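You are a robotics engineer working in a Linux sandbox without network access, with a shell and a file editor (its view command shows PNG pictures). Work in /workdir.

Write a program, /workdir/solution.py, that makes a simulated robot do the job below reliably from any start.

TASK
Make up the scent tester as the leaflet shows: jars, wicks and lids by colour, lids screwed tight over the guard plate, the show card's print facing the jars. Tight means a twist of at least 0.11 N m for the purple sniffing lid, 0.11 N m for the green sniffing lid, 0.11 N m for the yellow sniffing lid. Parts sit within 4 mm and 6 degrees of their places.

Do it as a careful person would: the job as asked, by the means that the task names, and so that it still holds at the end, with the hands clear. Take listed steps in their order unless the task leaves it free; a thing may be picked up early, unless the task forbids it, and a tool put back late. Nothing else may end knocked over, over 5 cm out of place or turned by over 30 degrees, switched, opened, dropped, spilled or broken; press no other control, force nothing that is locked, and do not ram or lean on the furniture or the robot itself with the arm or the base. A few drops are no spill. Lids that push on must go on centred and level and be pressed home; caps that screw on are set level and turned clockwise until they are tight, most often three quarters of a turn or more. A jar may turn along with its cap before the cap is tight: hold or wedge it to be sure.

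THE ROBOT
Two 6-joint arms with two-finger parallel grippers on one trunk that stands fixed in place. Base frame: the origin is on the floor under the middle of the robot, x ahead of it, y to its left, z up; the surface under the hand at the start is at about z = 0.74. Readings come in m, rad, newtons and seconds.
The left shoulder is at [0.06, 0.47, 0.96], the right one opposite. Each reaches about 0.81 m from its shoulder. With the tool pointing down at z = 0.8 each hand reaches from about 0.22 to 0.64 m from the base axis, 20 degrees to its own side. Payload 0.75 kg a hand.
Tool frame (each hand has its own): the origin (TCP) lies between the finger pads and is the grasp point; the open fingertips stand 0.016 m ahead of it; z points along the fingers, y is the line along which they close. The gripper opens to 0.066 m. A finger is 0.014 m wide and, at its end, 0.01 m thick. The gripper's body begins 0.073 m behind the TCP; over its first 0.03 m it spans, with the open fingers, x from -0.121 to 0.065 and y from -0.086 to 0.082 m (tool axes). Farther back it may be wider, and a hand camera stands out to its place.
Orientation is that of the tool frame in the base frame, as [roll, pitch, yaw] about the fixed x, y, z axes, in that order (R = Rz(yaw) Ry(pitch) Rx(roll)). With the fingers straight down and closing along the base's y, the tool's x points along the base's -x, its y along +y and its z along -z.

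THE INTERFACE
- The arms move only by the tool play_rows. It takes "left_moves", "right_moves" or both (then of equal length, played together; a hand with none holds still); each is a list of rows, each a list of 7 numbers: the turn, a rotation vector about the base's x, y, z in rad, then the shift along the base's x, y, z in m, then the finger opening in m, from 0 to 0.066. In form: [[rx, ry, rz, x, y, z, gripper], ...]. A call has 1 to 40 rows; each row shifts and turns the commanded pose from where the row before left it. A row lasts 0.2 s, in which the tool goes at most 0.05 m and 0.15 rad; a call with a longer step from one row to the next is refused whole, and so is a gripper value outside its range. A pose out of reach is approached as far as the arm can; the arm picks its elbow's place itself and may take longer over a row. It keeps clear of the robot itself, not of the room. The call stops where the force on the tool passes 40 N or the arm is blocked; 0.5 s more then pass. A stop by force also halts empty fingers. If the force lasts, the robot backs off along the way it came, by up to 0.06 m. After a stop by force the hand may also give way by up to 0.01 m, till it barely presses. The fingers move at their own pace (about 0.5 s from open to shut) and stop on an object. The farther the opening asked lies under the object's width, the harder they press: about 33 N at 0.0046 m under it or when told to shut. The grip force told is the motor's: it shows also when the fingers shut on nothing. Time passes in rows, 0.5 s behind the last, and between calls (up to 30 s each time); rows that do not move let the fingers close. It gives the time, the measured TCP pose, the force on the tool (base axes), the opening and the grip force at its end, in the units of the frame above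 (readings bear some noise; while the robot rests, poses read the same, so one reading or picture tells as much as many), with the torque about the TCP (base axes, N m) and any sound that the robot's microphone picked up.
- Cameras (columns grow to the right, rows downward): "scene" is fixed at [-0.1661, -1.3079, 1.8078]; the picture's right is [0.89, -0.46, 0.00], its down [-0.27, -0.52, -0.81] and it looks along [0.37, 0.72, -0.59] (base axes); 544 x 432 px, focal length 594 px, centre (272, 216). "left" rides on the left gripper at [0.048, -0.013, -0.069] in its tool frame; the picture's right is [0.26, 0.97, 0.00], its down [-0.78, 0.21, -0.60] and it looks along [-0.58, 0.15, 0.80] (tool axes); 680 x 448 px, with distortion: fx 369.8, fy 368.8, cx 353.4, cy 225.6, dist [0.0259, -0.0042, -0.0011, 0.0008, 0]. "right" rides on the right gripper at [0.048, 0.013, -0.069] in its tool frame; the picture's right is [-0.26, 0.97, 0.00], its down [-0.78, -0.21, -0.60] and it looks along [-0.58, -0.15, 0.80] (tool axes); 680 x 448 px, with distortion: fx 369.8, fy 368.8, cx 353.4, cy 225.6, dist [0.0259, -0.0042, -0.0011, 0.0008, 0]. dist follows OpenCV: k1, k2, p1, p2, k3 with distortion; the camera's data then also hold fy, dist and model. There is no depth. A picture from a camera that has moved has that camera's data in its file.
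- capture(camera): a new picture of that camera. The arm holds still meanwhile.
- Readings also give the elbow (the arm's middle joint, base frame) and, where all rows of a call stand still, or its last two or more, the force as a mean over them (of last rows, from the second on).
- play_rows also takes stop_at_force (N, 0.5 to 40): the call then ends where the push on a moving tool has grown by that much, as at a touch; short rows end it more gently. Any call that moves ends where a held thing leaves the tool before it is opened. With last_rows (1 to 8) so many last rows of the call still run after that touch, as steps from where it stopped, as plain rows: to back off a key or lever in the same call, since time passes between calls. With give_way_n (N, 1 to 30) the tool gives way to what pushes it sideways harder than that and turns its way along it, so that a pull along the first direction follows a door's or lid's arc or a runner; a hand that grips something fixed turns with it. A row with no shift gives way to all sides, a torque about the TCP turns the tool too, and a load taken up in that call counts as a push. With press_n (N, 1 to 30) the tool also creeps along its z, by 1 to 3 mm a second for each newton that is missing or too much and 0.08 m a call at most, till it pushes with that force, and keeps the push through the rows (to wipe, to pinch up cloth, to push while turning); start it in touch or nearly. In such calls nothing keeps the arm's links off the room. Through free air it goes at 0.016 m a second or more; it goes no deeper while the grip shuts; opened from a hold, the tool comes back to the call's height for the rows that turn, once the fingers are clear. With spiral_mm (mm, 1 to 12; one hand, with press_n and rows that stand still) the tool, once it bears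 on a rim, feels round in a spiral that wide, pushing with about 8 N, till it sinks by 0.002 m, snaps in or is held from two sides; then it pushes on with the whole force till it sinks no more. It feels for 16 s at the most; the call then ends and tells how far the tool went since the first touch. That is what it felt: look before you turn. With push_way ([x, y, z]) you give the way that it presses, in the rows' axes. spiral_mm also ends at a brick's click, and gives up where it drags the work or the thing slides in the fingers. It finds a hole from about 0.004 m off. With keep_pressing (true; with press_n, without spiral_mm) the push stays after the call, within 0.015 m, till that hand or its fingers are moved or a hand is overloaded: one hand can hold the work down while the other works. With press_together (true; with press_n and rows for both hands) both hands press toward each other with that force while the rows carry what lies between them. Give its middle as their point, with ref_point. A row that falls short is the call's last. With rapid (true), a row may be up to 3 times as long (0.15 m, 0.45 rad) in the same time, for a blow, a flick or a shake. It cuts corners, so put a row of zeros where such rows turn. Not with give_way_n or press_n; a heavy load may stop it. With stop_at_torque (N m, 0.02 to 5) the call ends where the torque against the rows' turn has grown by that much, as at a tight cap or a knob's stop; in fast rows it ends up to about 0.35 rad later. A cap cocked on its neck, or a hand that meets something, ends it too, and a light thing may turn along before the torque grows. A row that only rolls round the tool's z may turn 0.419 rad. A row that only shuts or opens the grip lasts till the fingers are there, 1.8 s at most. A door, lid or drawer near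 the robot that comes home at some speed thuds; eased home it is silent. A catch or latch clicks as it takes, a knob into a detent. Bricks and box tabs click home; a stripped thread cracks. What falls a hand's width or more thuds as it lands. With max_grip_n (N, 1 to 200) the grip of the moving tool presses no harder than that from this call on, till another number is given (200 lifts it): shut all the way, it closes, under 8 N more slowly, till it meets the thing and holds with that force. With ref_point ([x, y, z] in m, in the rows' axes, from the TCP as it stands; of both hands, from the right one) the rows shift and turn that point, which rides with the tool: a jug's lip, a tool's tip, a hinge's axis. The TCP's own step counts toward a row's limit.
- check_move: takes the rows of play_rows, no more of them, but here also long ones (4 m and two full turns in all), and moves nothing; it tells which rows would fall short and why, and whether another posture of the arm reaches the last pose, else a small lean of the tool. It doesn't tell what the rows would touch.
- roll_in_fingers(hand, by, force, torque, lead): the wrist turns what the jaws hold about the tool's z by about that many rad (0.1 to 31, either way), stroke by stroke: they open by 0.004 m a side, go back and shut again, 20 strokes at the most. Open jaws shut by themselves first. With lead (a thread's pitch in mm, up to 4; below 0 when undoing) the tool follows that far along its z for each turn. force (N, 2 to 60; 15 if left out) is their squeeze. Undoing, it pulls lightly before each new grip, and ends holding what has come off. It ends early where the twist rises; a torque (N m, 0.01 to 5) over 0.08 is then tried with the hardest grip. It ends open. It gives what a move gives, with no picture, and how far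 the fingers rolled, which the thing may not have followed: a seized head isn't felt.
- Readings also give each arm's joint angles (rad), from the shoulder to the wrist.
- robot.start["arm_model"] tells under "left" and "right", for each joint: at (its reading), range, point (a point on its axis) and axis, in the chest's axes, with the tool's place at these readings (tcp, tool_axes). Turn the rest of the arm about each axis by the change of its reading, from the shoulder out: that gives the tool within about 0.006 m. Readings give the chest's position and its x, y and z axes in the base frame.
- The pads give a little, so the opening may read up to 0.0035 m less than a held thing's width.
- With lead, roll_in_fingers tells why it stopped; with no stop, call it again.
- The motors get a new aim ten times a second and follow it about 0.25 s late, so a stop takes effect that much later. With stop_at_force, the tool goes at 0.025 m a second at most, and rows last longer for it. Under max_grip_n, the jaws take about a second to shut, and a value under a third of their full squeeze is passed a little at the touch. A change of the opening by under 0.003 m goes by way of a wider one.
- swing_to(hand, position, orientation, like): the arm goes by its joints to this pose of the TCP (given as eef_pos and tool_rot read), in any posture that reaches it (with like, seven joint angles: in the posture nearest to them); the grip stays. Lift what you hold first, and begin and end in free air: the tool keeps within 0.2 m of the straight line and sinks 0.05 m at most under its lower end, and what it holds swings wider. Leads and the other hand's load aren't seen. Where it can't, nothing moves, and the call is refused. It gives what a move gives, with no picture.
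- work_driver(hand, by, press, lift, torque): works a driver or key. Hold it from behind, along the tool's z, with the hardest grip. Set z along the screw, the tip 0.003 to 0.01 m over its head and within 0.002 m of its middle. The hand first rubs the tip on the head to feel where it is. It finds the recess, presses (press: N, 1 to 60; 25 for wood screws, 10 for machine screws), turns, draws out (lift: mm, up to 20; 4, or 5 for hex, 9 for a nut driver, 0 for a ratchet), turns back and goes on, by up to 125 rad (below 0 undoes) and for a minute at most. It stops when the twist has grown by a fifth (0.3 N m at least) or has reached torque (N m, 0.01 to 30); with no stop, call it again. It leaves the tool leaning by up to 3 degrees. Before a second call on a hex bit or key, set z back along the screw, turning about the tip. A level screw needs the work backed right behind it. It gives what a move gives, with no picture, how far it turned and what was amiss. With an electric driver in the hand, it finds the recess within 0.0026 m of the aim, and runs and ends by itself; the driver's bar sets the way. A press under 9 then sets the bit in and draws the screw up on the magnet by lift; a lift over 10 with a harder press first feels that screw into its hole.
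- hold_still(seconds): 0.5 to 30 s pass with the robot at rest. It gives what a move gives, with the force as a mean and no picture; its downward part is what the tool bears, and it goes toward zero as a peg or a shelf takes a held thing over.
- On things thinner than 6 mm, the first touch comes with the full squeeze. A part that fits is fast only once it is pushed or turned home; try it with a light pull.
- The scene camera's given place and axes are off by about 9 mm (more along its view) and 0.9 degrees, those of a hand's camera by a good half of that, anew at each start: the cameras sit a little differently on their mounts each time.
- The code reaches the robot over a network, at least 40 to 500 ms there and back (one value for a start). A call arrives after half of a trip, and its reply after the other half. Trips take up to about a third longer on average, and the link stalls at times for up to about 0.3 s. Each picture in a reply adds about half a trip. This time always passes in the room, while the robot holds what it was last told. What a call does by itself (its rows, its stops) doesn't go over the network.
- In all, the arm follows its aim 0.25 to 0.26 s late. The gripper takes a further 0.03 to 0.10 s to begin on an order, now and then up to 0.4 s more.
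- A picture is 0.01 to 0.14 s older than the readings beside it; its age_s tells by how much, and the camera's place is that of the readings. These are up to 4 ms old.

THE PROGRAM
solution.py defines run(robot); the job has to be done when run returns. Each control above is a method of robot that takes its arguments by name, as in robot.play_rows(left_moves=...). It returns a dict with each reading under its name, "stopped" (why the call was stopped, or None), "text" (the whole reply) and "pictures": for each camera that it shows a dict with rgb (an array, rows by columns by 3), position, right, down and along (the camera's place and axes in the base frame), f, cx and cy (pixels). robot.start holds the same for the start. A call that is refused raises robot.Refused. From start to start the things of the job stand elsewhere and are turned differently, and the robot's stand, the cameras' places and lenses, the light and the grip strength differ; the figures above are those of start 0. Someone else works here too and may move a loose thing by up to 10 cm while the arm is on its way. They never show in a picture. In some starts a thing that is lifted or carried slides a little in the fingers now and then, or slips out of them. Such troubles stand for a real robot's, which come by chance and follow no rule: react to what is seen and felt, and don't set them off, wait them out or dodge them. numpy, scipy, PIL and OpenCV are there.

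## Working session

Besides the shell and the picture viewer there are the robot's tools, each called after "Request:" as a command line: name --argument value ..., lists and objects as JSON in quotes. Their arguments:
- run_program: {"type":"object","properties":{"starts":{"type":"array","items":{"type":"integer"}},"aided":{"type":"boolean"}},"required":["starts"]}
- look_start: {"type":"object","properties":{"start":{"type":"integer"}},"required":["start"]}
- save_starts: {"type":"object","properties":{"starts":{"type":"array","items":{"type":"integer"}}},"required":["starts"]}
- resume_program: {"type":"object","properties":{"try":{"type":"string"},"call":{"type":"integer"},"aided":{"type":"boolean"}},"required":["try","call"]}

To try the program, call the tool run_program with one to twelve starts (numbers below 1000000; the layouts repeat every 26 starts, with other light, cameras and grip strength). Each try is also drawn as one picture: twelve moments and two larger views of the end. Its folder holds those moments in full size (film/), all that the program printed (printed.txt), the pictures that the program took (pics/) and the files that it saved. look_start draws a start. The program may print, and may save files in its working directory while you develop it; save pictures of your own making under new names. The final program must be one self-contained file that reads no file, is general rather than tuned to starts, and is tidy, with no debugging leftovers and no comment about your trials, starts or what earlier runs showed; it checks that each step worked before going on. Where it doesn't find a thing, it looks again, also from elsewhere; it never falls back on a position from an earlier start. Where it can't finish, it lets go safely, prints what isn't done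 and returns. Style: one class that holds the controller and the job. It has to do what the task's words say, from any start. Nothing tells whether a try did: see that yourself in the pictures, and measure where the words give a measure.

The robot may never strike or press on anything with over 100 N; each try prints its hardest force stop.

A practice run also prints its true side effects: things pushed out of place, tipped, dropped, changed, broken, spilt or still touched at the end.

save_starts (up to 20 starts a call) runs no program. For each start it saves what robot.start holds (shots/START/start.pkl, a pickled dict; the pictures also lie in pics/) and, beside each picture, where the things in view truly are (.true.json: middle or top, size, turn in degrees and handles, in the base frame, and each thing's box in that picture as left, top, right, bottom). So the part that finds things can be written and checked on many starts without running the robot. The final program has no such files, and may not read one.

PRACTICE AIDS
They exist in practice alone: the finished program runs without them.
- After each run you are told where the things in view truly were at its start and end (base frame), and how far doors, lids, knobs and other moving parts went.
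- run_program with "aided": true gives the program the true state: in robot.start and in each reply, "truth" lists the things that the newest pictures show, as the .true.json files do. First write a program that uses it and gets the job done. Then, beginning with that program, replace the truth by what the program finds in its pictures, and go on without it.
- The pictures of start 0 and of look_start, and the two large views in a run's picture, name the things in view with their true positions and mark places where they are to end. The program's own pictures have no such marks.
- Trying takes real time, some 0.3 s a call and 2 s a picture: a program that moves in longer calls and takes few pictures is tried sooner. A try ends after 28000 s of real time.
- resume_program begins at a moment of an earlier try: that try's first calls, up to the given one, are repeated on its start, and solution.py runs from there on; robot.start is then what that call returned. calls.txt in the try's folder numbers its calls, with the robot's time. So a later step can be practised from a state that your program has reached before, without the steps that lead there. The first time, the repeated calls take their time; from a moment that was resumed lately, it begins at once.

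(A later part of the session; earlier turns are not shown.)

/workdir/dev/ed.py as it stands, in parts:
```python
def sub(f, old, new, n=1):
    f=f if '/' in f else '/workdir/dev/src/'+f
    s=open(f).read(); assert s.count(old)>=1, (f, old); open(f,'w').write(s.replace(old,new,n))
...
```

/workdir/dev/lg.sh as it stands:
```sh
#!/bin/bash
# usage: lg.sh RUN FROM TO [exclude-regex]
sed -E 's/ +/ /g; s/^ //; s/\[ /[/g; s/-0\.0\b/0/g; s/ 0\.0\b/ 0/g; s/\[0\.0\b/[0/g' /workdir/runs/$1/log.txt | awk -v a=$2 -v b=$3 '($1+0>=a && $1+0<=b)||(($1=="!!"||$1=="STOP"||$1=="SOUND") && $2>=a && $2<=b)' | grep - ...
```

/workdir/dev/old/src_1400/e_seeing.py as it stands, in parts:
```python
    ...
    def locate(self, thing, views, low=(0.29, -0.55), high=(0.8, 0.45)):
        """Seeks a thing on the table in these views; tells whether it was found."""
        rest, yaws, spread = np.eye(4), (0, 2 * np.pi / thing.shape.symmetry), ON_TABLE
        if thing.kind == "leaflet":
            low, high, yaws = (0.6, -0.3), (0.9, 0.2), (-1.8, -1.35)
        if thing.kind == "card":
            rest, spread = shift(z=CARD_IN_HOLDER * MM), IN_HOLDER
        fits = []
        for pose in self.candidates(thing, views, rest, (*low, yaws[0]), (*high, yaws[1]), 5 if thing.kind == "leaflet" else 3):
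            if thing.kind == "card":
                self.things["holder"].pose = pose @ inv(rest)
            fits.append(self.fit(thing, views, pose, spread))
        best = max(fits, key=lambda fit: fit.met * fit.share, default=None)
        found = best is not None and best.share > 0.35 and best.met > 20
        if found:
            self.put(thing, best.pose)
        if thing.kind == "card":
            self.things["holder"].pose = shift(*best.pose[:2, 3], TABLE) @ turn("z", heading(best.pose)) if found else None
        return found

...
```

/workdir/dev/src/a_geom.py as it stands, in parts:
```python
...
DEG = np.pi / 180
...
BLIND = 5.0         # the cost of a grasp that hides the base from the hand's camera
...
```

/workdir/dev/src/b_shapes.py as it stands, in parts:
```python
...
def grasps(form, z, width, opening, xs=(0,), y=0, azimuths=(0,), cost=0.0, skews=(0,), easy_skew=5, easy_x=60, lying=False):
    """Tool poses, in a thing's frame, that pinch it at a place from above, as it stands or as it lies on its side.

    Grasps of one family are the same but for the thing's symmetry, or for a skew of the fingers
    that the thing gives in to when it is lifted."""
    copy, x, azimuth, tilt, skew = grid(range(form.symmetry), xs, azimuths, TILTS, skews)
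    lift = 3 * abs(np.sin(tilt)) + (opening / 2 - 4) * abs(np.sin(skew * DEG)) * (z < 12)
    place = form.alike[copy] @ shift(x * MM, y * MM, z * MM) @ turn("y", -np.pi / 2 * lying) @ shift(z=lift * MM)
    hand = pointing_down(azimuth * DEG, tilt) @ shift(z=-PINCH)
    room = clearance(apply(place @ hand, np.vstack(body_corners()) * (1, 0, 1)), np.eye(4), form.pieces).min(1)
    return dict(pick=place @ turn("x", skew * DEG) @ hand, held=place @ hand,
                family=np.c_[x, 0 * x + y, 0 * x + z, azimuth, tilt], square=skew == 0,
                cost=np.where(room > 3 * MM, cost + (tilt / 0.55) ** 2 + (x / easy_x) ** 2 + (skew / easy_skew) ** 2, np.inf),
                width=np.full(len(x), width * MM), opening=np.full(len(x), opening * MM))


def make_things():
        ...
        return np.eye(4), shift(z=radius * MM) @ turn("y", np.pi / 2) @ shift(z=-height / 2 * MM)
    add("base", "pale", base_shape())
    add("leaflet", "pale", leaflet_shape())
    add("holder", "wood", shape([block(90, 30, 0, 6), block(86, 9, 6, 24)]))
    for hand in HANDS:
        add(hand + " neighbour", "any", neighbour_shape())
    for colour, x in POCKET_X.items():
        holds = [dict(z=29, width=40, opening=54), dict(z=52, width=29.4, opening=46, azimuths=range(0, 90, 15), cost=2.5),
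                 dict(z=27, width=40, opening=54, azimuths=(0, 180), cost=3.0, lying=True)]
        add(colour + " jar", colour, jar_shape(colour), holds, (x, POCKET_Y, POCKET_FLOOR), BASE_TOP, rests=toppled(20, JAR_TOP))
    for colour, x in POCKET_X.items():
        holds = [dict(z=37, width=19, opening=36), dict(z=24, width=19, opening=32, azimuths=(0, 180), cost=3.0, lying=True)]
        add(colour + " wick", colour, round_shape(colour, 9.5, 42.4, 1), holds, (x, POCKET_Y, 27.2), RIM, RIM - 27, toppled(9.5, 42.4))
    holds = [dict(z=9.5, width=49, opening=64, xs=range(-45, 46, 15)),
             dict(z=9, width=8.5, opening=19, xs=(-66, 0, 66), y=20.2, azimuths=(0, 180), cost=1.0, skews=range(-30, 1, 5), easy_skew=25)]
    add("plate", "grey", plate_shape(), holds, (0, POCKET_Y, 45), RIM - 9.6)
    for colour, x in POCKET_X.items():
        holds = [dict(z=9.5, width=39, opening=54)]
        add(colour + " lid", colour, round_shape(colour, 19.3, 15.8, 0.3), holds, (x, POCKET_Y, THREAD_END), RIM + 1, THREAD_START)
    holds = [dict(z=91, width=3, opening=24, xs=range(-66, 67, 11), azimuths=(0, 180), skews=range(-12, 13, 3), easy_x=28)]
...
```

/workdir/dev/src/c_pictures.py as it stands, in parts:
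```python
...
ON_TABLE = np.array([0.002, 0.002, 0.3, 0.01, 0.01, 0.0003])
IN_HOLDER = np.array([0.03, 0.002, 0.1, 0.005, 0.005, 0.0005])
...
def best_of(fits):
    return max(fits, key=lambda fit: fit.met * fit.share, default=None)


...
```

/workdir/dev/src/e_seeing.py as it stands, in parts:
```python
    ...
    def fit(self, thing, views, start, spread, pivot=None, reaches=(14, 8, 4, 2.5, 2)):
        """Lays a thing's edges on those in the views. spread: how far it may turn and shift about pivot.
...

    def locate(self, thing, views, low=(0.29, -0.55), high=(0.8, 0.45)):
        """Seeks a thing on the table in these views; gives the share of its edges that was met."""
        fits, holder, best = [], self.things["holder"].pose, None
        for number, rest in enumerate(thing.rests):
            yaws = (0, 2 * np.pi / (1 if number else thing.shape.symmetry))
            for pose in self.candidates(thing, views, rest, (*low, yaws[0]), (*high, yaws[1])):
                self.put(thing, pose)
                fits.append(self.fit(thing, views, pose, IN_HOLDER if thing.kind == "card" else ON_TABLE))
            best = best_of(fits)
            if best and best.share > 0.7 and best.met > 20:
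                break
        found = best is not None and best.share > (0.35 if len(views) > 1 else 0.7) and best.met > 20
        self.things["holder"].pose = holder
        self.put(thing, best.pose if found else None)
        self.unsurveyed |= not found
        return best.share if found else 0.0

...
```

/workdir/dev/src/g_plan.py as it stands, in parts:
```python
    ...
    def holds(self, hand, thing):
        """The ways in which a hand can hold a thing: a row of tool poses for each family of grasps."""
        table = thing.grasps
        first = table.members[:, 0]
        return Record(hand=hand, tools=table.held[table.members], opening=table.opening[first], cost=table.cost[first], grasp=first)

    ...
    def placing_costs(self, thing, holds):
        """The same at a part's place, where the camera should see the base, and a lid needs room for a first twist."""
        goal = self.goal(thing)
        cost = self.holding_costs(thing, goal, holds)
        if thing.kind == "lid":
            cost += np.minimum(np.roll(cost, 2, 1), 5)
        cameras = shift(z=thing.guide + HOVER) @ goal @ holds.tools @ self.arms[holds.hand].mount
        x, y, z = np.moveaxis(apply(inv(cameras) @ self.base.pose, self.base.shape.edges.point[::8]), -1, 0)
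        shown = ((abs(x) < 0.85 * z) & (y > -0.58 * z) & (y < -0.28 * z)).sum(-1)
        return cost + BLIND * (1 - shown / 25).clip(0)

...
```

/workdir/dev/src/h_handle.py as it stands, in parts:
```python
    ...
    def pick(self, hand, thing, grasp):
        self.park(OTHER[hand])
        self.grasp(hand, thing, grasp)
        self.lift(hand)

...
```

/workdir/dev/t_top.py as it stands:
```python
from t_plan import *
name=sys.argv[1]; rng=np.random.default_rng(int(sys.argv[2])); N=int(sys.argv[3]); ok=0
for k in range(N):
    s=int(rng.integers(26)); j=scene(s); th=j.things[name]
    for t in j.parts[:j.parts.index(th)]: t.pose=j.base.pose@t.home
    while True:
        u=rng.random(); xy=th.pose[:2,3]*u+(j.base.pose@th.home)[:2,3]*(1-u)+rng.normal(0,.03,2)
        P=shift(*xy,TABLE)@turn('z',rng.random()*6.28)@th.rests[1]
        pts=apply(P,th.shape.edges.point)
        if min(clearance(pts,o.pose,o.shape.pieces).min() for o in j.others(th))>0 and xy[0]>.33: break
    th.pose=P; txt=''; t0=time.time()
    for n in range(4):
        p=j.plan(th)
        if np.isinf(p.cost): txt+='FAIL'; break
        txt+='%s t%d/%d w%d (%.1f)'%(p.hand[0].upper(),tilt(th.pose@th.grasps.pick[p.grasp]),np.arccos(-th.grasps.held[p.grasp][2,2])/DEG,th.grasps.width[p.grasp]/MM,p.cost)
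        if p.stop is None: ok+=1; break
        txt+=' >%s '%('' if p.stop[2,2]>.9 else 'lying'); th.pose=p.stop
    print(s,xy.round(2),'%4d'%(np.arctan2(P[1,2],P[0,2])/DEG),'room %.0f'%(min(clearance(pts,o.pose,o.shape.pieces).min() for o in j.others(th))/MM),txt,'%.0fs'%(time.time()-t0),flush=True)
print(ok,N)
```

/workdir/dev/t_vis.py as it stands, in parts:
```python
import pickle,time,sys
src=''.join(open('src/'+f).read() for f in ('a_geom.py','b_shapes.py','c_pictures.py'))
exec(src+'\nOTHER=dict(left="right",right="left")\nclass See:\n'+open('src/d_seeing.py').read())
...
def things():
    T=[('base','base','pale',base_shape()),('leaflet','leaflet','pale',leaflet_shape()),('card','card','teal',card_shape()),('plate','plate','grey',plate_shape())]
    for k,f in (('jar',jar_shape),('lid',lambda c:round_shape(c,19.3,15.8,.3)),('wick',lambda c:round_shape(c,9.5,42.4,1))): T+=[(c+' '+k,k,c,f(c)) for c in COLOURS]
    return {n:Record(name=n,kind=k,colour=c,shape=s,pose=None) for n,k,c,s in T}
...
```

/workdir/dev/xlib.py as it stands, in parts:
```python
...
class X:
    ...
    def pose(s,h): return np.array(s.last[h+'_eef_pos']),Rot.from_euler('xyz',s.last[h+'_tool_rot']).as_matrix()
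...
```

View /tmp/o.png

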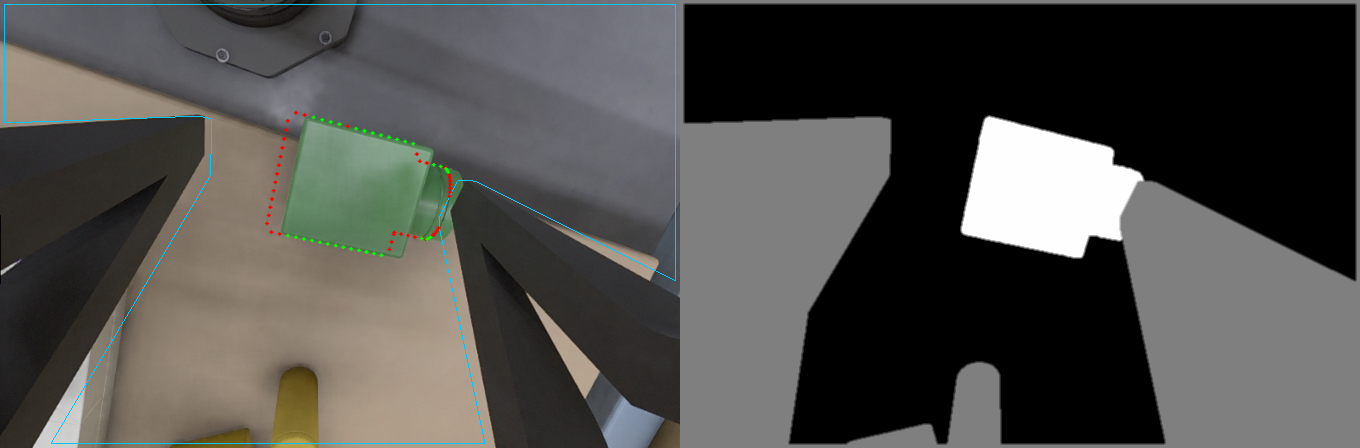

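```bash
cd /workdir/dev; python3 - <<'E'
from ed import *
sub('b_shapes.py','abs(np.sin(skew * DEG)) * (z < 12)','abs(np.sin(skew * DEG)) * (1 if z < 12 else 0.6 * lying)')
sub('b_shapes.py','dict(z=27, width=40, opening=54, azimuths=(0, 180), cost=3.0, lying=True)]','dict(z=27, width=40, opening=62, azimuths=(0, 180), cost=3.0, skews=range(-30, 31, 10), easy_skew=15, lying=True)]')
sub('e_seeing.py','''            best = best_of(fits)
            if best and best.share > 0.7 and best.met > 20:
                break
''','''            if fits and best_of(fits).share < 0.7:
                fits.append(self.fit(thing, views, best_of(fits).pose, spread, reaches=(28, 20, 14, 8, 4, 2.5, 2)))
            best = best_of(fits)
            if best and best.share > 0.7 and best.met > 20:
                break
''')
sub('e_seeing.py','''fits.append(self.fit(thing, views, pose, IN_HOLDER if thing.kind == "card" else ON_TABLE))''','''fits.append(self.fit(thing, views, pose, spread))''')
sub('e_seeing.py','''        fits, holder, best = [], self.things["holder"].pose, None
''','''        fits, holder, best = [], self.things["holder"].pose, None
        spread = IN_HOLDER if thing.kind == "card" else ON_TABLE
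''')
sub('e_seeing.py','low=(0.29, -0.55)','low=(0.27, -0.55)')
sub('g_plan.py','''        return cost + BLIND * (1 - shown / 25).clip(0)''','''        return cost + BLIND * (1 - shown / 25).clip(0) + 20 * (0.6 + holds.tools[..., 2, 2]).clip(0)''')
sub('g_plan.py','''where the camera should see the base, and a lid needs room for a first twist."""''','''where the camera should look down on the base, and a lid needs room for a first twist."""''')
sub('/workdir/dev/t_top.py',"u=rng.random(); xy=th.pose[:2,3]*u+(j.base.pose@th.home)[:2,3]*(1-u)+rng.normal(0,.03,2)","u=rng.random()**2; xy=th.pose[:2,3]*u+(j.base.pose@th.home)[:2,3]*(1-u)+rng.normal(0,.06,2)")
sub('/workdir/dev/t_top.py',"txt+='%s t%d/%d w%d (%.1f)'%(p.hand[0].upper(),","txt+='%s sk%d t%d/%d w%d (%.1f)'%(p.hand[0].upper(),np.arcsin(abs((th.pose@th.grasps.pick[p.grasp])[2,1]))/DEG,")
E
python3 t_top.py 'yellow jar' 1 30 > /tmp/a.txt & python3 t_top.py 'green wick' 2 20 > /tmp/b.txt; wait; cat /tmp/a.txt /tmp/b.txt
```

```text
12 [  0.61   0.10]   14 room 2 L sk10 t22/112 w40 (12.1) >lying R sk0 t-45/45 w40 (4.1) 11s
13 [  0.56   0.10]   68 room 3 L sk15 t-36/52 w29 (7.0) 0s
14 [  0.47   0.03]    2 room 40 L sk10 t0/90 w40 (11.2) >lying R sk0 t-45/45 w40 (4.2) 16s
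20 [  0.53   0.07]  122 room 19 L sk10 t-29/60 w40 (10.0) > R sk0 t0/0 w40 (1.1) 5s
25 [  0.55  -0.01]  -98 room 34 R sk10 t-29/60 w40 (10.5) > R sk0 t0/0 w40 (1.2) 9s
14 [  0.54   0.09]   39 room 62 L sk20 t-28/60 w40 (13.0) > R sk0 t7/7 w40 (1.4) 6s
1 [  0.44   0.22]  -86 room 1 L sk20 t-28/60 w40 (14.6) > L sk0 t7/7 w40 (1.5) 13s
5 [  0.37   0.01]   47 room 27 L sk0 t-38/52 w40 (6.9) 0s
23 [  0.56  -0.10] -135 room 20 R sk20 t-28/60 w40 (13.9) > R sk0 t0/0 w40 (1.0) 7s
13 [  0.57   0.25]  -87 room 40 L sk10 t-29/60 w40 (9.9) > R sk0 t0/0 w40 (1.3) 6s
21 [  0.36  -0.01]  102 room 21 L sk0 t-45/45 w40 (5.5) 0s
9 [  0.51   0.04]  -34 room 18 L sk0 t15/105 w40 (10.2) >lying R sk0 t-45/45 w40 (4.0) 6s
9 [  0.36  -0.10]  139 room 2 R sk0 t-45/45 w40 (3.7) 1s
0 [  0.41   0.13]  -96 room 53 L sk10 t-29/60 w40 (9.0) > R sk0 t7/7 w40 (1.4) 5s
2 [  0.56  -0.07] -141 room 9 R sk15 t-36/52 w29 (9.1) 0s
15 [  0.50   0.11]   47 room 11 L sk15 t-36/52 w29 (6.7) 0s
3 [  0.51   0.07]   99 room 9 L sk0 t-38/52 w40 (7.8) > R sk0 t15/15 w40 (1.7) 3s
10 [  0.50   0.14]  152 room 72 L sk10 t37/52 w40 (8.9) 6s
20 [  0.60   0.05]   20 room 9 L sk20 t21/112 w40 (15.3) >lying R sk0 t-38/52 w40 (5.5) 11s
14 [  0.49   0.02]   89 room 48 L sk15 t-36/52 w29 (9.1) 4s
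13 [  0.51   0.22]   23 room 16 L sk0 t-30/60 w40 (12.7) > R sk0 t0/0 w40 (1.3) 6s
10 [  0.34   0.08] -129 room 30 L sk0 t-45/45 w40 (4.1) 0s
2 [  0.45   0.17]  -67 room 0 L sk0 t0/90 w40 (10.2) >lying L sk0 t-45/45 w40 (4.6) 27s
1 [  0.36   0.21]  100 room 16 L sk0 t-38/52 w40 (10.3) 8s
4 [  0.61   0.11]  -47 room 2 L sk10 t22/112 w40 (11.6) >lying L sk0 t-45/45 w40 (3.7) 10s
18 [  0.58   0.16] -160 room 27 L sk0 t-38/52 w40 (5.5) 0s
9 [  0.48   0.15]  -99 room 9 L sk10 t-29/60 w40 (11.0) > R sk0 t7/7 w40 (1.5) 4s
24 [  0.50   0.10]   35 room 18 L sk10 t-29/60 w40 (11.7) > R sk0 t0/0 w40 (1.0) 4s
7 [  0.35   0.19]  -75 room 84 L sk0 t-30/60 w40 (8.1) > L sk0 t0/0 w40 (1.1) 5s
9 [  0.36  -0.03]   15 room 5 L sk20 t-28/60 w40 (10.7) > R sk0 t7/7 w40 (1.5) 6s
30 30
21 [  0.55   0.15]   98 room 25 L sk0 t38/52 w19 (8.0) 0s
6 [  0.55   0.04]  155 room 1 L sk0 t-38/52 w19 (10.8) 0s
17 [  0.43   0.03] -176 room 5 FAIL 7s
17 [  0.57   0.14] -139 room 31 L sk0 t38/52 w19 (10.2) 3s
1 [  0.40   0.19] -171 room 18 L sk0 t-15/74 w19 (22.0) 20s
21 [  0.37   0.08] -107 room 40 R sk0 t-38/52 w19 (5.8) 1s
15 [  0.73   0.25]   -9 room 26 FAIL 7s
11 [  0.55  -0.01]   70 room 16 FAIL 5s
25 [  0.35  -0.24] -136 room 1 FAIL 7s
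4 [  0.50   0.12]  106 room 39 L sk0 t38/52 w19 (8.2) 1s
12 [  0.51   0.10]    3 room 11 FAIL 4s
24 [  0.54   0.13]  160 room 110 L sk0 t-30/60 w19 (9.1) > R sk0 t7/7 w19 (1.3) 4s
6 [  0.37  -0.06]  -32 room 10 R sk0 t-7/82 w19 (22.3) 14s
8 [  0.40   0.04]   30 room 2 FAIL 5s
2 [  0.51   0.19]  146 room 28 L sk0 t0/89 w19 (10.3) >lying L sk0 t-38/52 w19 (4.7) 34s
6 [  0.50   0.22] -158 room 51 L sk0 t-38/52 w19 (4.8) 0s
3 [  0.62   0.21] -129 room 47 FAIL 7s
18 [  0.46   0.05]   -9 room 20 L sk0 t15/105 w19 (11.1) >lying L sk0 t-38/52 w19 (4.7) 20s
20 [  0.60   0.05] -116 room 21 FAIL 6s
6 [  0.54   0.20]  -98 room 12 L sk0 t-22/67 w19 (17.2) 14s
12 20
```

```bash
cd /workdir/dev; python3 - <<'E'
from ed import *
sub('b_shapes.py','dict(z=24, width=19, opening=32, azimuths','dict(z=24, width=19, opening=27, xs=[-3], azimuths')
E
python3 t_top.py 'green wick' 2 14 > /tmp/b.txt & python3 t_plan.py 0 4 5 17 25; wait; cat /tmp/b.txt; python3 build.py hooks.py drop.py
```

```text
0 pj:L38(4) gj:R30(3) yj:L7>R7(1) pw:L23(2) gw:L52(6) yw:L7>R7(1) pp:R7ns>R7(1) pl:R7(1)@R7/29 gl:R7(1)@R0/51 yl:R0(1)@R0/51 cc:R7(1) 13s
4 pj:L30n(5) gj:L23(3) yj:L38(4) pw:L30(3) gw:L23(2) yw:L7(2) pp:L23ns>L15(1) pl:R0(1)@R0/51 gl:R7(1)@R7/31 yl:R23(2)@L7/25 cc:R52s~23(22) 13s
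5 pj:L52n(9) gj:R45(5) yj:L30(3) pw:L15>R15(2) gw:L38(4) yw:L23(2) pp:R15ns>R30(3) pl:R23(2)@R23/18 gl:R15(1)@R0/48 yl:R0(1)@R0/51 cc:R7s(7) 8s
17 pj:L45n(7) gj:L23(3) yj:L0>R23(2) pw:L15(2) gw:L23(2) yw:L7>R15(2) pp:L-30ns>R30(2) pl:R0(1)@R0/51 gl:R7(1)@R0/51 yl:R15(1)@R15/19 cc:R-30~38(11) 14s
25 pj:L45n(8) gj:L30(3) yj:L30>R7(2) pw:L15(2) gw:L30(3) yw:R30(3) pp:R38(4) pl:R0(1)@R0/51 gl:R7(1)@R0/51 yl:R0(1)@R0/51 cc:R-30s~38(13) 12s
21 [  0.55   0.15]   98 room 25 L sk0 t45/45 w19 (9.9) > L sk0 t15/15 w19 (1.7) 8s
6 [  0.55   0.04]  155 room 1 L sk0 t-38/52 w19 (10.8) 5s
17 [  0.43   0.03] -176 room 5 FAIL 7s
17 [  0.57   0.14] -139 room 31 L sk0 t-30/60 w19 (10.0) > R sk0 t15/15 w19 (1.8) 3s
1 [  0.40   0.19] -171 room 18 L sk14 t-29/60 w19 (9.8) > L sk0 t0/0 w19 (1.4) 6s
21 [  0.37   0.08] -107 room 40 R sk0 t-38/52 w19 (5.8) 1s
15 [  0.73   0.25]   -9 room 26 L sk15 t36/127 w19 (13.8) >lying R sk0 t-38/52 w19 (4.7) 17s
11 [  0.55  -0.01]   70 room 16 FAIL 6s
25 [  0.35  -0.24] -136 room 1 FAIL 7s
4 [  0.50   0.12]  106 room 39 L sk14 t43/45 w19 (10.0) > R sk0 t7/7 w19 (1.5) 7s
12 [  0.51   0.10]    3 room 11 L sk15 t0/90 w19 (11.8) >lying L sk0 t-38/52 w19 (4.6) 25s
24 [  0.54   0.13]  160 room 110 L sk15 t-29/60 w19 (8.9) > R sk0 t7/7 w19 (1.3) 4s
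6 [  0.37  -0.06]  -32 room 10 R sk14 t0/90 w19 (10.2) >lying R sk0 t-38/52 w19 (4.5) 29s
8 [  0.40   0.04]   30 room 2 FAIL 4s
10 14
```

Request:
run_program --starts '[0,1,2,8,15,20]' --aided true

```text
start 0: the program ran to its end; ended at 1058 s after 460 calls; force stops 0; side effects: none; picture: runs/028_start0/film.png
truly, at the start (base frame, m): tester base middle [0.45, -0.097, 0.754], turned -103.0 degrees; purple scent jar middle [0.62, 0.035, 0.77], turned 151.0 degrees; purple scent wick middle [0.658, 0.201, 0.762], turned -153.0 degrees; green scent jar middle [0.417, 0.098, 0.77], turned 68.0 degrees; green scent wick middle [0.693, 0.093, 0.762], turned -21.0 degrees; yellow scent jar middle [0.499, 0.128, 0.77], turned 97.0 degrees; yellow scent wick middle [0.486, 0.188, 0.762], turned 163.0 degrees; guard plate middle [0.623, -0.122, 0.747], turned -72.0 degrees; teal show card middle [0.625, -0.375, 0.801], turned -106.0 degrees; purple sniffing lid middle [0.481, -0.365, 0.748], turned 87.0 degrees; green sniffing lid middle [0.472, -0.256, 0.748], turned 76.0 degrees; yellow sniffing lid middle [0.366, -0.322, 0.748], turned 116.0 degrees; small left-foot grey bear slipper middle [0.387, 0.361, 0.773], turned -88.0 degrees; purple size ticket middle [0.541, 0.355, 0.767], turned -90.0 degrees; grey size ticket middle [0.577, 0.355, 0.767], turned -90.0 degrees; small right-foot purple rabbit slipper middle [0.387, 0.458, 0.768], turned 85.0 degrees
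truly, at the end (base frame, m): tester base middle [0.45, -0.097, 0.754], turned -103.0 degrees; purple scent jar middle [0.455, -0.031, 0.782], turned -103.0 degrees; purple scent wick middle [0.456, -0.031, 0.788], turned 154.0 degrees; green scent jar middle [0.441, -0.096, 0.782], turned -13.0 degrees; green scent wick middle [0.44, -0.095, 0.788], turned -58.0 degrees; yellow scent jar middle [0.426, -0.16, 0.782], turned 167.0 degrees; yellow scent wick middle [0.426, -0.16, 0.788], turned 130.0 degrees; guard plate middle [0.441, -0.095, 0.792], turned -102.0 degrees; teal show card middle [0.625, -0.375, 0.801], turned -106.0 degrees; purple sniffing lid middle [0.481, -0.365, 0.748], turned 87.0 degrees; green sniffing lid middle [0.472, -0.256, 0.748], turned 76.0 degrees; yellow sniffing lid middle [0.366, -0.322, 0.748], turned 116.0 degrees; small right-foot purple rabbit slipper middle [0.387, 0.458, 0.768], turned 85.0 degrees; small left-foot grey bear slipper middle [0.387, 0.361, 0.773], turned -88.0 degrees; card holder middle [0.626, -0.375, 0.752], turned -106.0 degrees; tester leaflet middle [0.819, -0.165, 0.873], turned -91.0 degrees
Hitch: the purple jar has slipped from the fingers.
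purple jar True
Hitch: the green jar isn't where it was.
Hitch: the green jar has slipped from the fingers.
green jar True
Hitch: the yellow jar has slipped from the fingers.
yellow jar True
Hitch: the purple wick has slipped from the fingers.
purple wick True
green wick True
Hitch: the yellow wick has slipped from the fingers.
yellow wick True
Hitch: the plate has slipped from the fingers.
Hitch: the right arm was stopped: stopped in row 5 (right hand): the held thing left the tool; the commanded pose is now the measured one.
plate True
460 calls 143 pics cpu 151

start 1: the program ran to its end; ended at 1185 s after 560 calls; force stops 0; side effects: none; picture: runs/028_start1/film.png
truly, at the start (base frame, m): tester base middle [0.417, 0.062, 0.754], turned -87.0 degrees; purple scent jar middle [0.627, 0.214, 0.77], turned -129.0 degrees; purple scent wick middle [0.534, 0.261, 0.762], turned 129.0 degrees; green scent jar middle [0.339, 0.272, 0.77], turned 177.0 degrees; green scent wick middle [0.535, 0.345, 0.762], turned 124.0 degrees; yellow scent jar middle [0.471, 0.219, 0.77], turned -62.0 degrees; yellow scent wick middle [0.412, 0.244, 0.762], turned 55.0 degrees; guard plate middle [0.607, 0.041, 0.747], turned -70.0 degrees; teal show card middle [0.601, -0.172, 0.801], turned -81.0 degrees; purple sniffing lid middle [0.429, -0.255, 0.748], turned -12.0 degrees; green sniffing lid middle [0.478, -0.131, 0.748], turned 36.0 degrees; yellow sniffing lid middle [0.361, -0.145, 0.748], turned 22.0 degrees; small left-foot grey bear slipper middle [0.387, 0.511, 0.773], turned -88.0 degrees; purple size ticket middle [0.541, 0.505, 0.767], turned -90.0 degrees; grey size ticket middle [0.577, 0.505, 0.767], turned -90.0 degrees; ticket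 holder middle [0.595, 0.505, 0.75], turned -90.0 degrees
truly, at the end (base frame, m): tester base middle [0.417, 0.062, 0.754], turned -87.0 degrees; purple scent jar middle [0.402, 0.127, 0.782], turned -177.0 degrees; guard plate middle [0.511, 0.222, 0.747], turned -29.0 degrees; teal show card middle [0.601, -0.172, 0.801], turned -81.0 degrees; purple sniffing lid middle [0.429, -0.255, 0.748], turned -12.0 degrees; green sniffing lid middle [0.478, -0.131, 0.748], turned 36.0 degrees; yellow sniffing lid middle [0.361, -0.145, 0.748], turned 22.0 degrees; purple size ticket middle [0.541, 0.505, 0.767], turned -90.0 degrees; ticket holder middle [0.595, 0.505, 0.75], turned -90.0 degrees; small left-foot grey bear slipper middle [0.387, 0.511, 0.773], turned -88.0 degrees; black size ticket middle [0.649, 0.505, 0.767], turned -90.0 degrees; deep shelf board middle [0.396, -0.588, 0.753], turned -90.0 degrees; tester leaflet middle [0.825, 0.035, 0.873], turned -92.0 degrees; small right-foot purple rabbit slipper middle [0.387, 0.608, 0.768], turned 85.0 degrees; card holder middle [0.602, -0.171, 0.752], turned -81.0 degrees; shallow shelf board middle [0.531, -0.588, 0.753], turned -90.0 degrees
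Hitch: the purple jar has slipped from the fingers.
purple jar True
Hitch: the green jar has slipped from the fingers.
Hitch: the green jar isn't where it was.
green jar True
Hitch: the yellow jar has slipped from the fingers.
yellow jar True
Hitch: the purple wick has slipped from the fingers.
purple wick True
green wick True
Hitch: the yellow wick has slipped from the fingers.
yellow wick True
Hitch: the plate has slipped from the fingers.
Hitch: the plate has moved.
Hitch: the plate won't go into its place.
Hitch: the plate won't go into its place.
Hitch: the plate isn't where it was.
Hitch: the plate has moved.
plate False
560 calls 178 pics cpu 271

start 2: the program ran to its end; ended at 1132 s after 429 calls; force stops 0; side effects: none; picture: runs/028_start2/film.png
truly, at the start (base frame, m): tester base middle [0.457, 0.034, 0.754], turned -83.0 degrees; purple scent jar middle [0.517, 0.242, 0.77], turned -95.0 degrees; purple scent wick middle [0.419, 0.359, 0.762], turned 108.0 degrees; green scent jar middle [0.398, 0.303, 0.77], turned -12.0 degrees; green scent wick middle [0.595, 0.307, 0.762], turned 28.0 degrees; yellow scent jar middle [0.481, 0.183, 0.77], turned -177.0 degrees; yellow scent wick middle [0.46, 0.356, 0.762], turned -68.0 degrees; guard plate middle [0.656, 0.058, 0.747], turned 95.0 degrees; teal show card middle [0.632, -0.231, 0.801], turned -111.0 degrees; purple sniffing lid middle [0.418, -0.292, 0.748], turned 6.0 degrees; green sniffing lid middle [0.46, -0.178, 0.748], turned 73.0 degrees; yellow sniffing lid middle [0.376, -0.168, 0.748], turned 112.0 degrees; small left-foot grey bear slipper middle [0.387, 0.511, 0.773], turned -88.0 degrees; purple size ticket middle [0.541, 0.505, 0.767], turned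 -90.0 degrees; grey size ticket middle [0.577, 0.505, 0.767], turned -90.0 degrees; pink size ticket middle [0.613, 0.505, 0.767], turned -90.0 degrees
truly, at the end (base frame, m): tester base middle [0.457, 0.034, 0.754], turned -83.0 degrees; purple scent jar middle [0.439, 0.098, 0.782], turned 97.0 degrees; purple scent wick middle [0.419, 0.359, 0.762], turned 108.0 degrees; green scent jar middle [0.499, 0.146, 0.787], turned -86.0 degrees; green scent wick middle [0.595, 0.307, 0.762], turned 28.0 degrees; yellow scent jar middle [0.481, 0.185, 0.77], turned -176.0 degrees; yellow scent wick middle [0.46, 0.356, 0.762], turned -68.0 degrees; guard plate middle [0.656, 0.058, 0.747], turned 95.0 degrees; teal show card middle [0.632, -0.231, 0.801], turned -111.0 degrees; purple sniffing lid middle [0.418, -0.292, 0.748], turned 6.0 degrees; green sniffing lid middle [0.46, -0.178, 0.748], turned 73.0 degrees; yellow sniffing lid middle [0.376, -0.168, 0.748], turned 112.0 degrees; card holder middle [0.633, -0.232, 0.752], turned -111.0 degrees; small left-foot grey bear slipper middle [0.387, 0.511, 0.773], turned -88.0 degrees; small right-foot purple rabbit slipper middle [0.388, 0.608, 0.768], turned 85.0 degrees; purple size ticket middle [0.541, 0.505, 0.767], turned -90.0 degrees
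Hitch: the purple jar has slipped from the fingers.
Hitch: the purple jar is nowhere to be seen.
Hitch: the purple jar is nowhere to be seen.
Hitch: the purple jar is nowhere to be seen.
Hitch: the purple jar is nowhere to be seen.
purple jar True
Hitch: the green jar has slipped from the fingers.
Hitch: no way was found to take the green jar to its place.
Hitch: no way was found to take the green jar to its place.
Hitch: no way was found to take the green jar to its place.
Hitch: no way was found to take the green jar to its place.
Hitch: no way was found to take the green jar to its place.
green jar False
429 calls 180 pics cpu 374

start 8: the program ran to its end; ended at 966 s after 472 calls; force stops 0; side effects: scent guard on the floor; picture: runs/028_start8/film.png
truly, at the start (base frame, m): tester base middle [0.465, -0.058, 0.754], turned -72.0 degrees; purple scent jar middle [0.667, 0.096, 0.77], turned -46.0 degrees; purple scent wick middle [0.659, 0.157, 0.762], turned 37.0 degrees; green scent jar middle [0.437, 0.14, 0.77], turned -36.0 degrees; green scent wick middle [0.568, 0.209, 0.762], turned -90.0 degrees; yellow scent jar middle [0.551, 0.137, 0.77], turned -74.0 degrees; yellow scent wick middle [0.43, 0.256, 0.762], turned 84.0 degrees; guard plate middle [0.654, -0.056, 0.747], turned 74.0 degrees; teal show card middle [0.638, -0.276, 0.801], turned -79.0 degrees; purple sniffing lid middle [0.539, -0.339, 0.748], turned -72.0 degrees; green sniffing lid middle [0.51, -0.251, 0.748], turned -175.0 degrees; yellow sniffing lid middle [0.441, -0.295, 0.748], turned 105.0 degrees; long carton tray middle [0.437, 0.75, 0.753], turned -90.0 degrees; small right-foot purple rabbit slipper middle [0.438, 0.508, 0.768], turned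 85.0 degrees; small left-foot grey bear slipper middle [0.437, 0.411, 0.773], turned -88.0 degrees
truly, at the end (base frame, m): tester base middle [0.464, -0.058, 0.754], turned -72.0 degrees; purple scent jar middle [0.435, 0.001, 0.782], turned -72.0 degrees; green scent jar middle [0.454, -0.061, 0.782], turned 18.0 degrees; yellow scent jar middle [0.475, -0.123, 0.782], turned -72.0 degrees; guard plate middle [0.251, -0.3, 0.007], turned 3.0 degrees; teal show card middle [0.638, -0.276, 0.801], turned -79.0 degrees; purple sniffing lid middle [0.539, -0.339, 0.748], turned -72.0 degrees; green sniffing lid middle [0.51, -0.251, 0.748], turned -175.0 degrees; yellow sniffing lid middle [0.441, -0.295, 0.748], turned 105.0 degrees; slotted upright middle [0.73, -0.689, 0.751], turned 0.0 degrees; slotted upright middle [0.675, -0.689, 0.751], turned 0.0 degrees; rack leaflet middle [0.884, -0.64, 0.873], turned -90.0 degrees; shallow shelf board middle [0.581, -0.688, 0.753], turned -90.0 degrees; card holder middle [0.639, -0.275, 0.752], turned -79.0 degrees; deep shelf board middle [0.446, -0.688, 0.753], turned -90.0 degrees; small left-foot grey bear slipper middle [0.437, 0.411, 0.773], turned -88.0 degrees
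Hitch: the purple jar has slipped from the fingers.
purple jar True
Hitch: the green jar has slipped from the fingers.
green jar True
Hitch: the yellow jar has slipped from the fingers.
yellow jar True
Hitch: the purple wick has slipped from the fingers.
purple wick True
green wick True
Hitch: the yellow wick has slipped from the fingers.
yellow wick True
Hitch: there is no room to set the plate down.
Hitch: the plate has slipped from the fingers.
Hitch: no way was found to take the plate to its place.
Hitch: the plate isn't where it was.
Hitch: no way was found to take the plate to its place.
Hitch: the plate isn't where it was.
plate False
472 calls 158 pics cpu 158

start 15: the program ran to its end; ended at 814 s after 409 calls; force stops 0; side effects: none; picture: runs/028_start15/film.png
truly, at the start (base frame, m): tester base middle [0.389, 0.073, 0.754], turned -91.0 degrees; purple scent jar middle [0.614, 0.212, 0.77], turned -110.0 degrees; purple scent wick middle [0.632, 0.295, 0.762], turned 73.0 degrees; green scent jar middle [0.421, 0.279, 0.77], turned -178.0 degrees; green scent wick middle [0.723, 0.284, 0.762], turned 109.0 degrees; yellow scent jar middle [0.507, 0.206, 0.77], turned -130.0 degrees; yellow scent wick middle [0.477, 0.325, 0.762], turned -105.0 degrees; guard plate middle [0.604, 0.071, 0.747], turned 108.0 degrees; teal show card middle [0.577, -0.214, 0.801], turned -92.0 degrees; purple sniffing lid middle [0.483, -0.206, 0.748], turned 108.0 degrees; green sniffing lid middle [0.511, -0.045, 0.748], turned 82.0 degrees; yellow sniffing lid middle [0.391, -0.178, 0.748], turned -103.0 degrees; small left-foot grey bear slipper middle [0.387, 0.511, 0.773], turned -88.0 degrees; purple size ticket middle [0.541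, 0.505, 0.767], turned -90.0 degrees; grey size ticket middle [0.577, 0.505, 0.767], turned -90.0 degrees; pink size ticket middle [0.613, 0.505, 0.767], turned -90.0 degrees
truly, at the end (base frame, m): tester base middle [0.389, 0.073, 0.754], turned -91.0 degrees; purple scent jar middle [0.38, 0.139, 0.782], turned 179.0 degrees; green scent jar middle [0.379, 0.073, 0.782], turned -91.0 degrees; yellow scent jar middle [0.378, 0.006, 0.782], turned 89.0 degrees; yellow scent wick middle [0.412, 0.118, 0.777], turned 136.0 degrees; guard plate middle [0.604, 0.071, 0.747], turned 108.0 degrees; teal show card middle [0.577, -0.214, 0.801], turned -92.0 degrees; purple sniffing lid middle [0.483, -0.206, 0.748], turned 108.0 degrees; green sniffing lid middle [0.511, -0.045, 0.748], turned 82.0 degrees; yellow sniffing lid middle [0.391, -0.178, 0.748], turned -103.0 degrees; card holder middle [0.578, -0.214, 0.752], turned -92.0 degrees; small left-foot grey bear slipper middle [0.387, 0.511, 0.773], turned -88.0 degrees; small right-foot purple rabbit slipper middle [0.388, 0.608, 0.768], turned 85.0 degrees; tester leaflet middle [0.785, -0.046, 0.873], turned -91.0 degrees
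Hitch: the purple jar has slipped from the fingers.
purple jar True
Hitch: the green jar has slipped from the fingers.
green jar True
Hitch: the yellow jar has slipped from the fingers.
yellow jar True
Hitch: the purple wick has slipped from the fingers.
purple wick True
green wick True
Hitch: the yellow wick has slipped from the fingers.
Hitch: the yellow wick isn't where it was.
Hitch: the fingers did not shut on the yellow wick.
Hitch: the yellow wick isn't where it was.
Hitch: no way was found to take the yellow wick to its place.
Hitch: no way was found to take the yellow wick to its place.
yellow wick False
409 calls 137 pics cpu 171

start 20: the program ran to its end; ended at 500 s after 193 calls; force stops 0; side effects: none; picture: runs/028_start20/film.png
truly, at the start (base frame, m): tester base middle [0.471, -0.078, 0.754], turned -93.0 degrees; purple scent jar middle [0.567, 0.152, 0.77], turned -77.0 degrees; purple scent wick middle [0.456, 0.196, 0.762], turned -168.0 degrees; green scent jar middle [0.478, 0.084, 0.77], turned 45.0 degrees; green scent wick middle [0.594, 0.043, 0.762], turned 175.0 degrees; yellow scent jar middle [0.56, 0.091, 0.77], turned 173.0 degrees; yellow scent wick middle [0.363, 0.041, 0.762], turned -21.0 degrees; guard plate middle [0.616, -0.085, 0.747], turned 104.0 degrees; teal show card middle [0.582, -0.401, 0.801], turned -112.0 degrees; purple sniffing lid middle [0.42, -0.261, 0.748], turned -180.0 degrees; green sniffing lid middle [0.549, -0.235, 0.748], turned 8.0 degrees; yellow sniffing lid middle [0.345, -0.097, 0.748], turned -110.0 degrees; card holder middle [0.583, -0.401, 0.752], turned -112.0 degrees; small left-foot grey bear slipper middle [0.387, 0.361, 0.773], turned -88.0 degrees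; purple size ticket middle [0.541, 0.355, 0.767], turned -90.0 degrees; grey size ticket middle [0.577, 0.355, 0.767], turned -90.0 degrees
truly, at the end (base frame, m): tester base middle [0.471, -0.078, 0.754], turned -93.0 degrees; purple scent jar middle [0.522, 0.065, 0.76], turned -10.0 degrees; purple scent wick middle [0.456, 0.196, 0.762], turned -168.0 degrees; green scent jar middle [0.475, 0.091, 0.77], turned 44.0 degrees; green scent wick middle [0.594, 0.043, 0.762], turned 175.0 degrees; yellow scent jar middle [0.562, 0.093, 0.77], turned 170.0 degrees; yellow scent wick middle [0.363, 0.041, 0.762], turned -21.0 degrees; guard plate middle [0.616, -0.085, 0.747], turned 104.0 degrees; teal show card middle [0.582, -0.401, 0.801], turned -112.0 degrees; purple sniffing lid middle [0.42, -0.261, 0.748], turned -180.0 degrees; green sniffing lid middle [0.549, -0.235, 0.748], turned 8.0 degrees; yellow sniffing lid middle [0.345, -0.097, 0.748], turned -110.0 degrees; small right-foot purple rabbit slipper middle [0.388, 0.458, 0.768], turned 85.0 degrees; small left-foot grey bear slipper middle [0.387, 0.361, 0.773], turned -88.0 degrees; card holder middle [0.583, -0.401, 0.752], turned -112.0 degrees; tester leaflet middle [0.79, -0.104, 0.873], turned -92.0 degrees
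Hitch: the purple jar has slipped from the fingers.
Hitch: no way was found to take the purple jar to its place.
Hitch: no way was found to take the purple jar to its place.
Hitch: no way was found to take the purple jar to its place.
Hitch: no way was found to take the purple jar to its place.
Hitch: no way was found to take the purple jar to its place.
purple jar False
193 calls 83 pics cpu 161
```

```bash
cd /workdir/dev; grep DROP /workdir/runs/028_start{1,2,8,20}/log.txt | cut -d/ -f4-; for s in 1 8; do echo == $s; n=$(grep -m1 'plan ======== plate' /workdir/runs/028_start$s/log.txt | awk '{print $1}'); ./lg.sh 028_start$s $n 999 'settle|slide|travel|fingers|advance|recover' | head -60; done
```

```text
028_start1/log.txt:DROP purple jar 5 15 [569.90 168.75 839.96]
028_start1/log.txt:DROP green jar 18 23 [411.02  62.41 846.31]
028_start1/log.txt:DROP yellow jar 9 16 [446.82  48.79 847.64]
028_start1/log.txt:DROP purple wick 8 11 [431.54 142.24 855.02]
028_start1/log.txt:DROP yellow wick 7 18 [439.84 161.63 883.93]
028_start1/log.txt:DROP plate 9 15 [445.00  51.59 888.66]
028_start2/log.txt:DROP purple jar 8 14 [462.53 112.75 845.23]
028_start2/log.txt:DROP green jar 13 21 [466.48  83.51 853.26]
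028_start8/log.txt:DROP purple jar 3 10 [574.87  26.09 822.97]
028_start8/log.txt:DROP green jar 4 18 [447.46 120.03 844.48]
028_start8/log.txt:DROP yellow jar 2 9 [504.17 109.72 803.65]
028_start8/log.txt:DROP purple wick 9 14 [512.98  30.95 864.03]
028_start8/log.txt:DROP yellow wick 5 8 [390.37  95.71 776.41]
028_start8/log.txt:DROP plate 17 25 [365.55 -289.59 1015.61]
028_start20/log.txt:DROP purple jar 10 15 [463.79 -16.34 847.83]
== 1
432 p145 sight base share 0.87 met 116 n1 r[0 0 -0.1] t[0.1 -0.2 -0.3]
432 p145 plan ======== plate left cost 2.8 direct tilt 30 w 49 sq True
434 p146 sight plate share 0.93 met 264 n1 r[0 0 0] t[0.5 -0.9 0.6]
437 p147 sight plate share 0.83 met 256 n1 r[-0.1 0 -0.1] t[-0.2 0.6 0.5]
443 p148 measure_held plate share 0.84 met 252 n1 r[-0.1 0.2 -0.1] t[-0.4 0.1 -0.5]
443 p148 plan ======== plate left cost 0.5 direct held
465 p156 locate plate 0.5187656380316931 [542.52 55.07 739.52] 97 up 1.0
465 p156 locate_fallen plate r[-1.1 21.9 -175.1] t[20.9 127.1 -8.9] share 0.82 met 998 n19
465 p156 plan ======== plate left cost 1.5 direct tilt 15 w 49 sq True
468 p157 sight plate share 0.66 met 141 n1 r[-0.4 3.4 -0.3] t[-0.1 2.2 1.7] seat r[10.8 0.9 0] t[18.7 137.1 -52.2]
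473 p158 sight plate share 0.60 met 131 n1 r[0.8 6.7 -0.1] t[-2.7 2.2 1.9] seat r[4.2 2.2 0.1] t[16.4 134.6 -50.2]
477 p158 plan ======== plate left cost 1.4 direct tilt 15 w 49 sq True
479 p159 sight plate share 0.71 met 187 n1 r[-0.3 0.5 0.8] t[-0.2 0 -0.4] seat r[3.7 1.9 0.1] t[16.4 134.4 -50.7]
481 p160 sight plate share 0.60 met 161 n1 r[0.3 -0.3 0.2] t[-0.3 2.1 0.8] seat r[4.0 2.3 0.1] t[14.3 134.2 -49.8]
488 p161 measure_held plate share 0.22 met 60 n31 r[-0.4 0.4 0.5] t[0.3 0 6.1]
488 p161 plan ======== plate left cost 0.2 direct held
490 p162 sight base share 1.00 met 99 n1 r[-0.2 0.1 0] t[0 0.5 0.8]
490 p162 measure_held plate share 0.38 met 88 n32 r[1.6 -1.8 -0.6] t[-8.1 0.7 17.9]
494 p163 sight base share 0.93 met 120 n1 r[0 0 0] t[-0.4 -0.4 0]
494 p163 measure_held plate share 0.29 met 58 n32 r[0.1 0.2 0] t[0 0.1 0]
495 p163 sink plate to -6 True n=0 (0.9 -0.9 -6.6)
496 p163 sink plate to -10 True n=0 (0.8 -0.7 -9.8)
500 p163 sink plate to -20 False n=3 (2.7 -3.2 -11.7) (2.5 -2.2 -12.4) (0.8 -0.5 -12.6) (-0.6 0.2 -12.7)
500 p163 lower plate False 5.2
502 p163 plan ======== plate left cost 1.2 direct held
504 p164 sight base share 0.62 met 77 n1 r[0.3 -0.1 -0.6] t[0.8 1.2 2.6]
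504 p164 measure_held plate share 0.33 met 74 n32 r[-0.3 -0.1 -0.1] t[-1.3 0.1 -0.3]
510 p165 sight base share 0.73 met 96 n1 r[-0.3 0.1 0.7] t[-0.6 -1.3 -2.8]
510 p165 measure_held plate share 0.26 met 55 n32 r[0.4 -2.4 0.4] t[-1.5 0 0.7]
512 p166 sight base share 0.75 met 103 n1 r[0 0 0] t[-0.1 0.2 0]
512 p166 measure_held plate share 0.35 met 76 n32 r[0.3 0.7 0.1] t[-2.3 0.2 -0.4]
518 p166 sink plate to -6 True n=0 (0.3 -1.2 -5.8)
519 p166 sink plate to -10 True n=0 (1.2 -0.8 -7.7)
523 p166 sink plate to -20 False n=3 (2.4 -4.1 -11.0) (1.7 -2.9 -11.3) (0.5 -1.1 -11.7) (-1.8 0.2 -12.0)
523 p166 lower plate False 5.9
525 p166 plan ======== plate left cost 2.8 table held
527 p167 measure_held plate share 0.24 met 69 n31 r[-0.1 5.2 -0.4] t[0.7 0.4 -1.8]
534 p168 locate plate 0 
!! 534 sight the plate isn't where it was [plate 0.46/283][plate 0.42/224]
555 p176 locate plate 0.5096491228070176 [508.03 227.42 739.51] 152 up 1.0
555 p176 locate_fallen plate r[-2.4 4.2 -122.2] t[-155.4 104.8 -13.5] share 0.83 met 968 n19
555 p176 plan ======== plate left cost 0.6 direct tilt 7 w 49 sq True
558 p177 sight plate share 0.75 met 163 n1 r[-2.0 3.6 -0.2] t[-4.2 0.8 7.5] seat r[-1.7 1.7 0] t[-156.5 110.7 -51.0]
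560 p178 sight plate share 0.66 met 144 n1 r[-0.8 0.6 -0.1] t[-1.6 0 1.2] seat r[-2.3 0.9 0] t[-156.6 109.2 -49.8]
== 8
378 p121 sight base share 0.88 met 239 n1 r[0 0 0] t[-0.4 0.3 -0.2]
378 p121 plan ======== plate right cost 17.3 table tilt -22 w 8 sq False
381 p122 sight plate share 0.62 met 66 n1 r[0 0 0.5] t[-0.2 0.4 0]
384 p123 sight plate share 0.77 met 53 n1 r[0.1 0 -0.1] t[0 0.5 -1.5]
390 p124 measure_held plate share 0.88 met 44 n1 r[-0.1 0.1 0.3] t[-0.6 0 0.5]
390 p124 plan ======== plate right cost inf direct held
SOUND 392 thud, thud, thud']
410 p132 locate plate 0.38792221084953943 [760.27 -564.68 739.97] 85 up 1.0
410 p132 locate_fallen plate False share 0.41 met 296 n19
410 p132 plan ======== plate left cost inf direct tilt -30 w 8 sq False
428 p140 plan ======== plate right cost 8.2 table tilt 0 w 8 sq False
430 p141 locate plate 0 
!! 430 sight the plate isn't where it was [plate 0.25/117][plate 0.18/271]
452 p149 locate plate 0.3881644934804413 [762.65 -549.63 740.02] 84 up 1.0
452 p149 locate_fallen plate False share 0.43 met 305 n19
452 p149 plan ======== plate left cost inf direct tilt -30 w 8 sq False
470 p157 plan ======== plate right cost 6.8 table tilt 0 w 8 sq False
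472 p158 locate plate 0 
!! 472 sight the plate isn't where it was [plate 0.22/215][plate 0.14/288]
```

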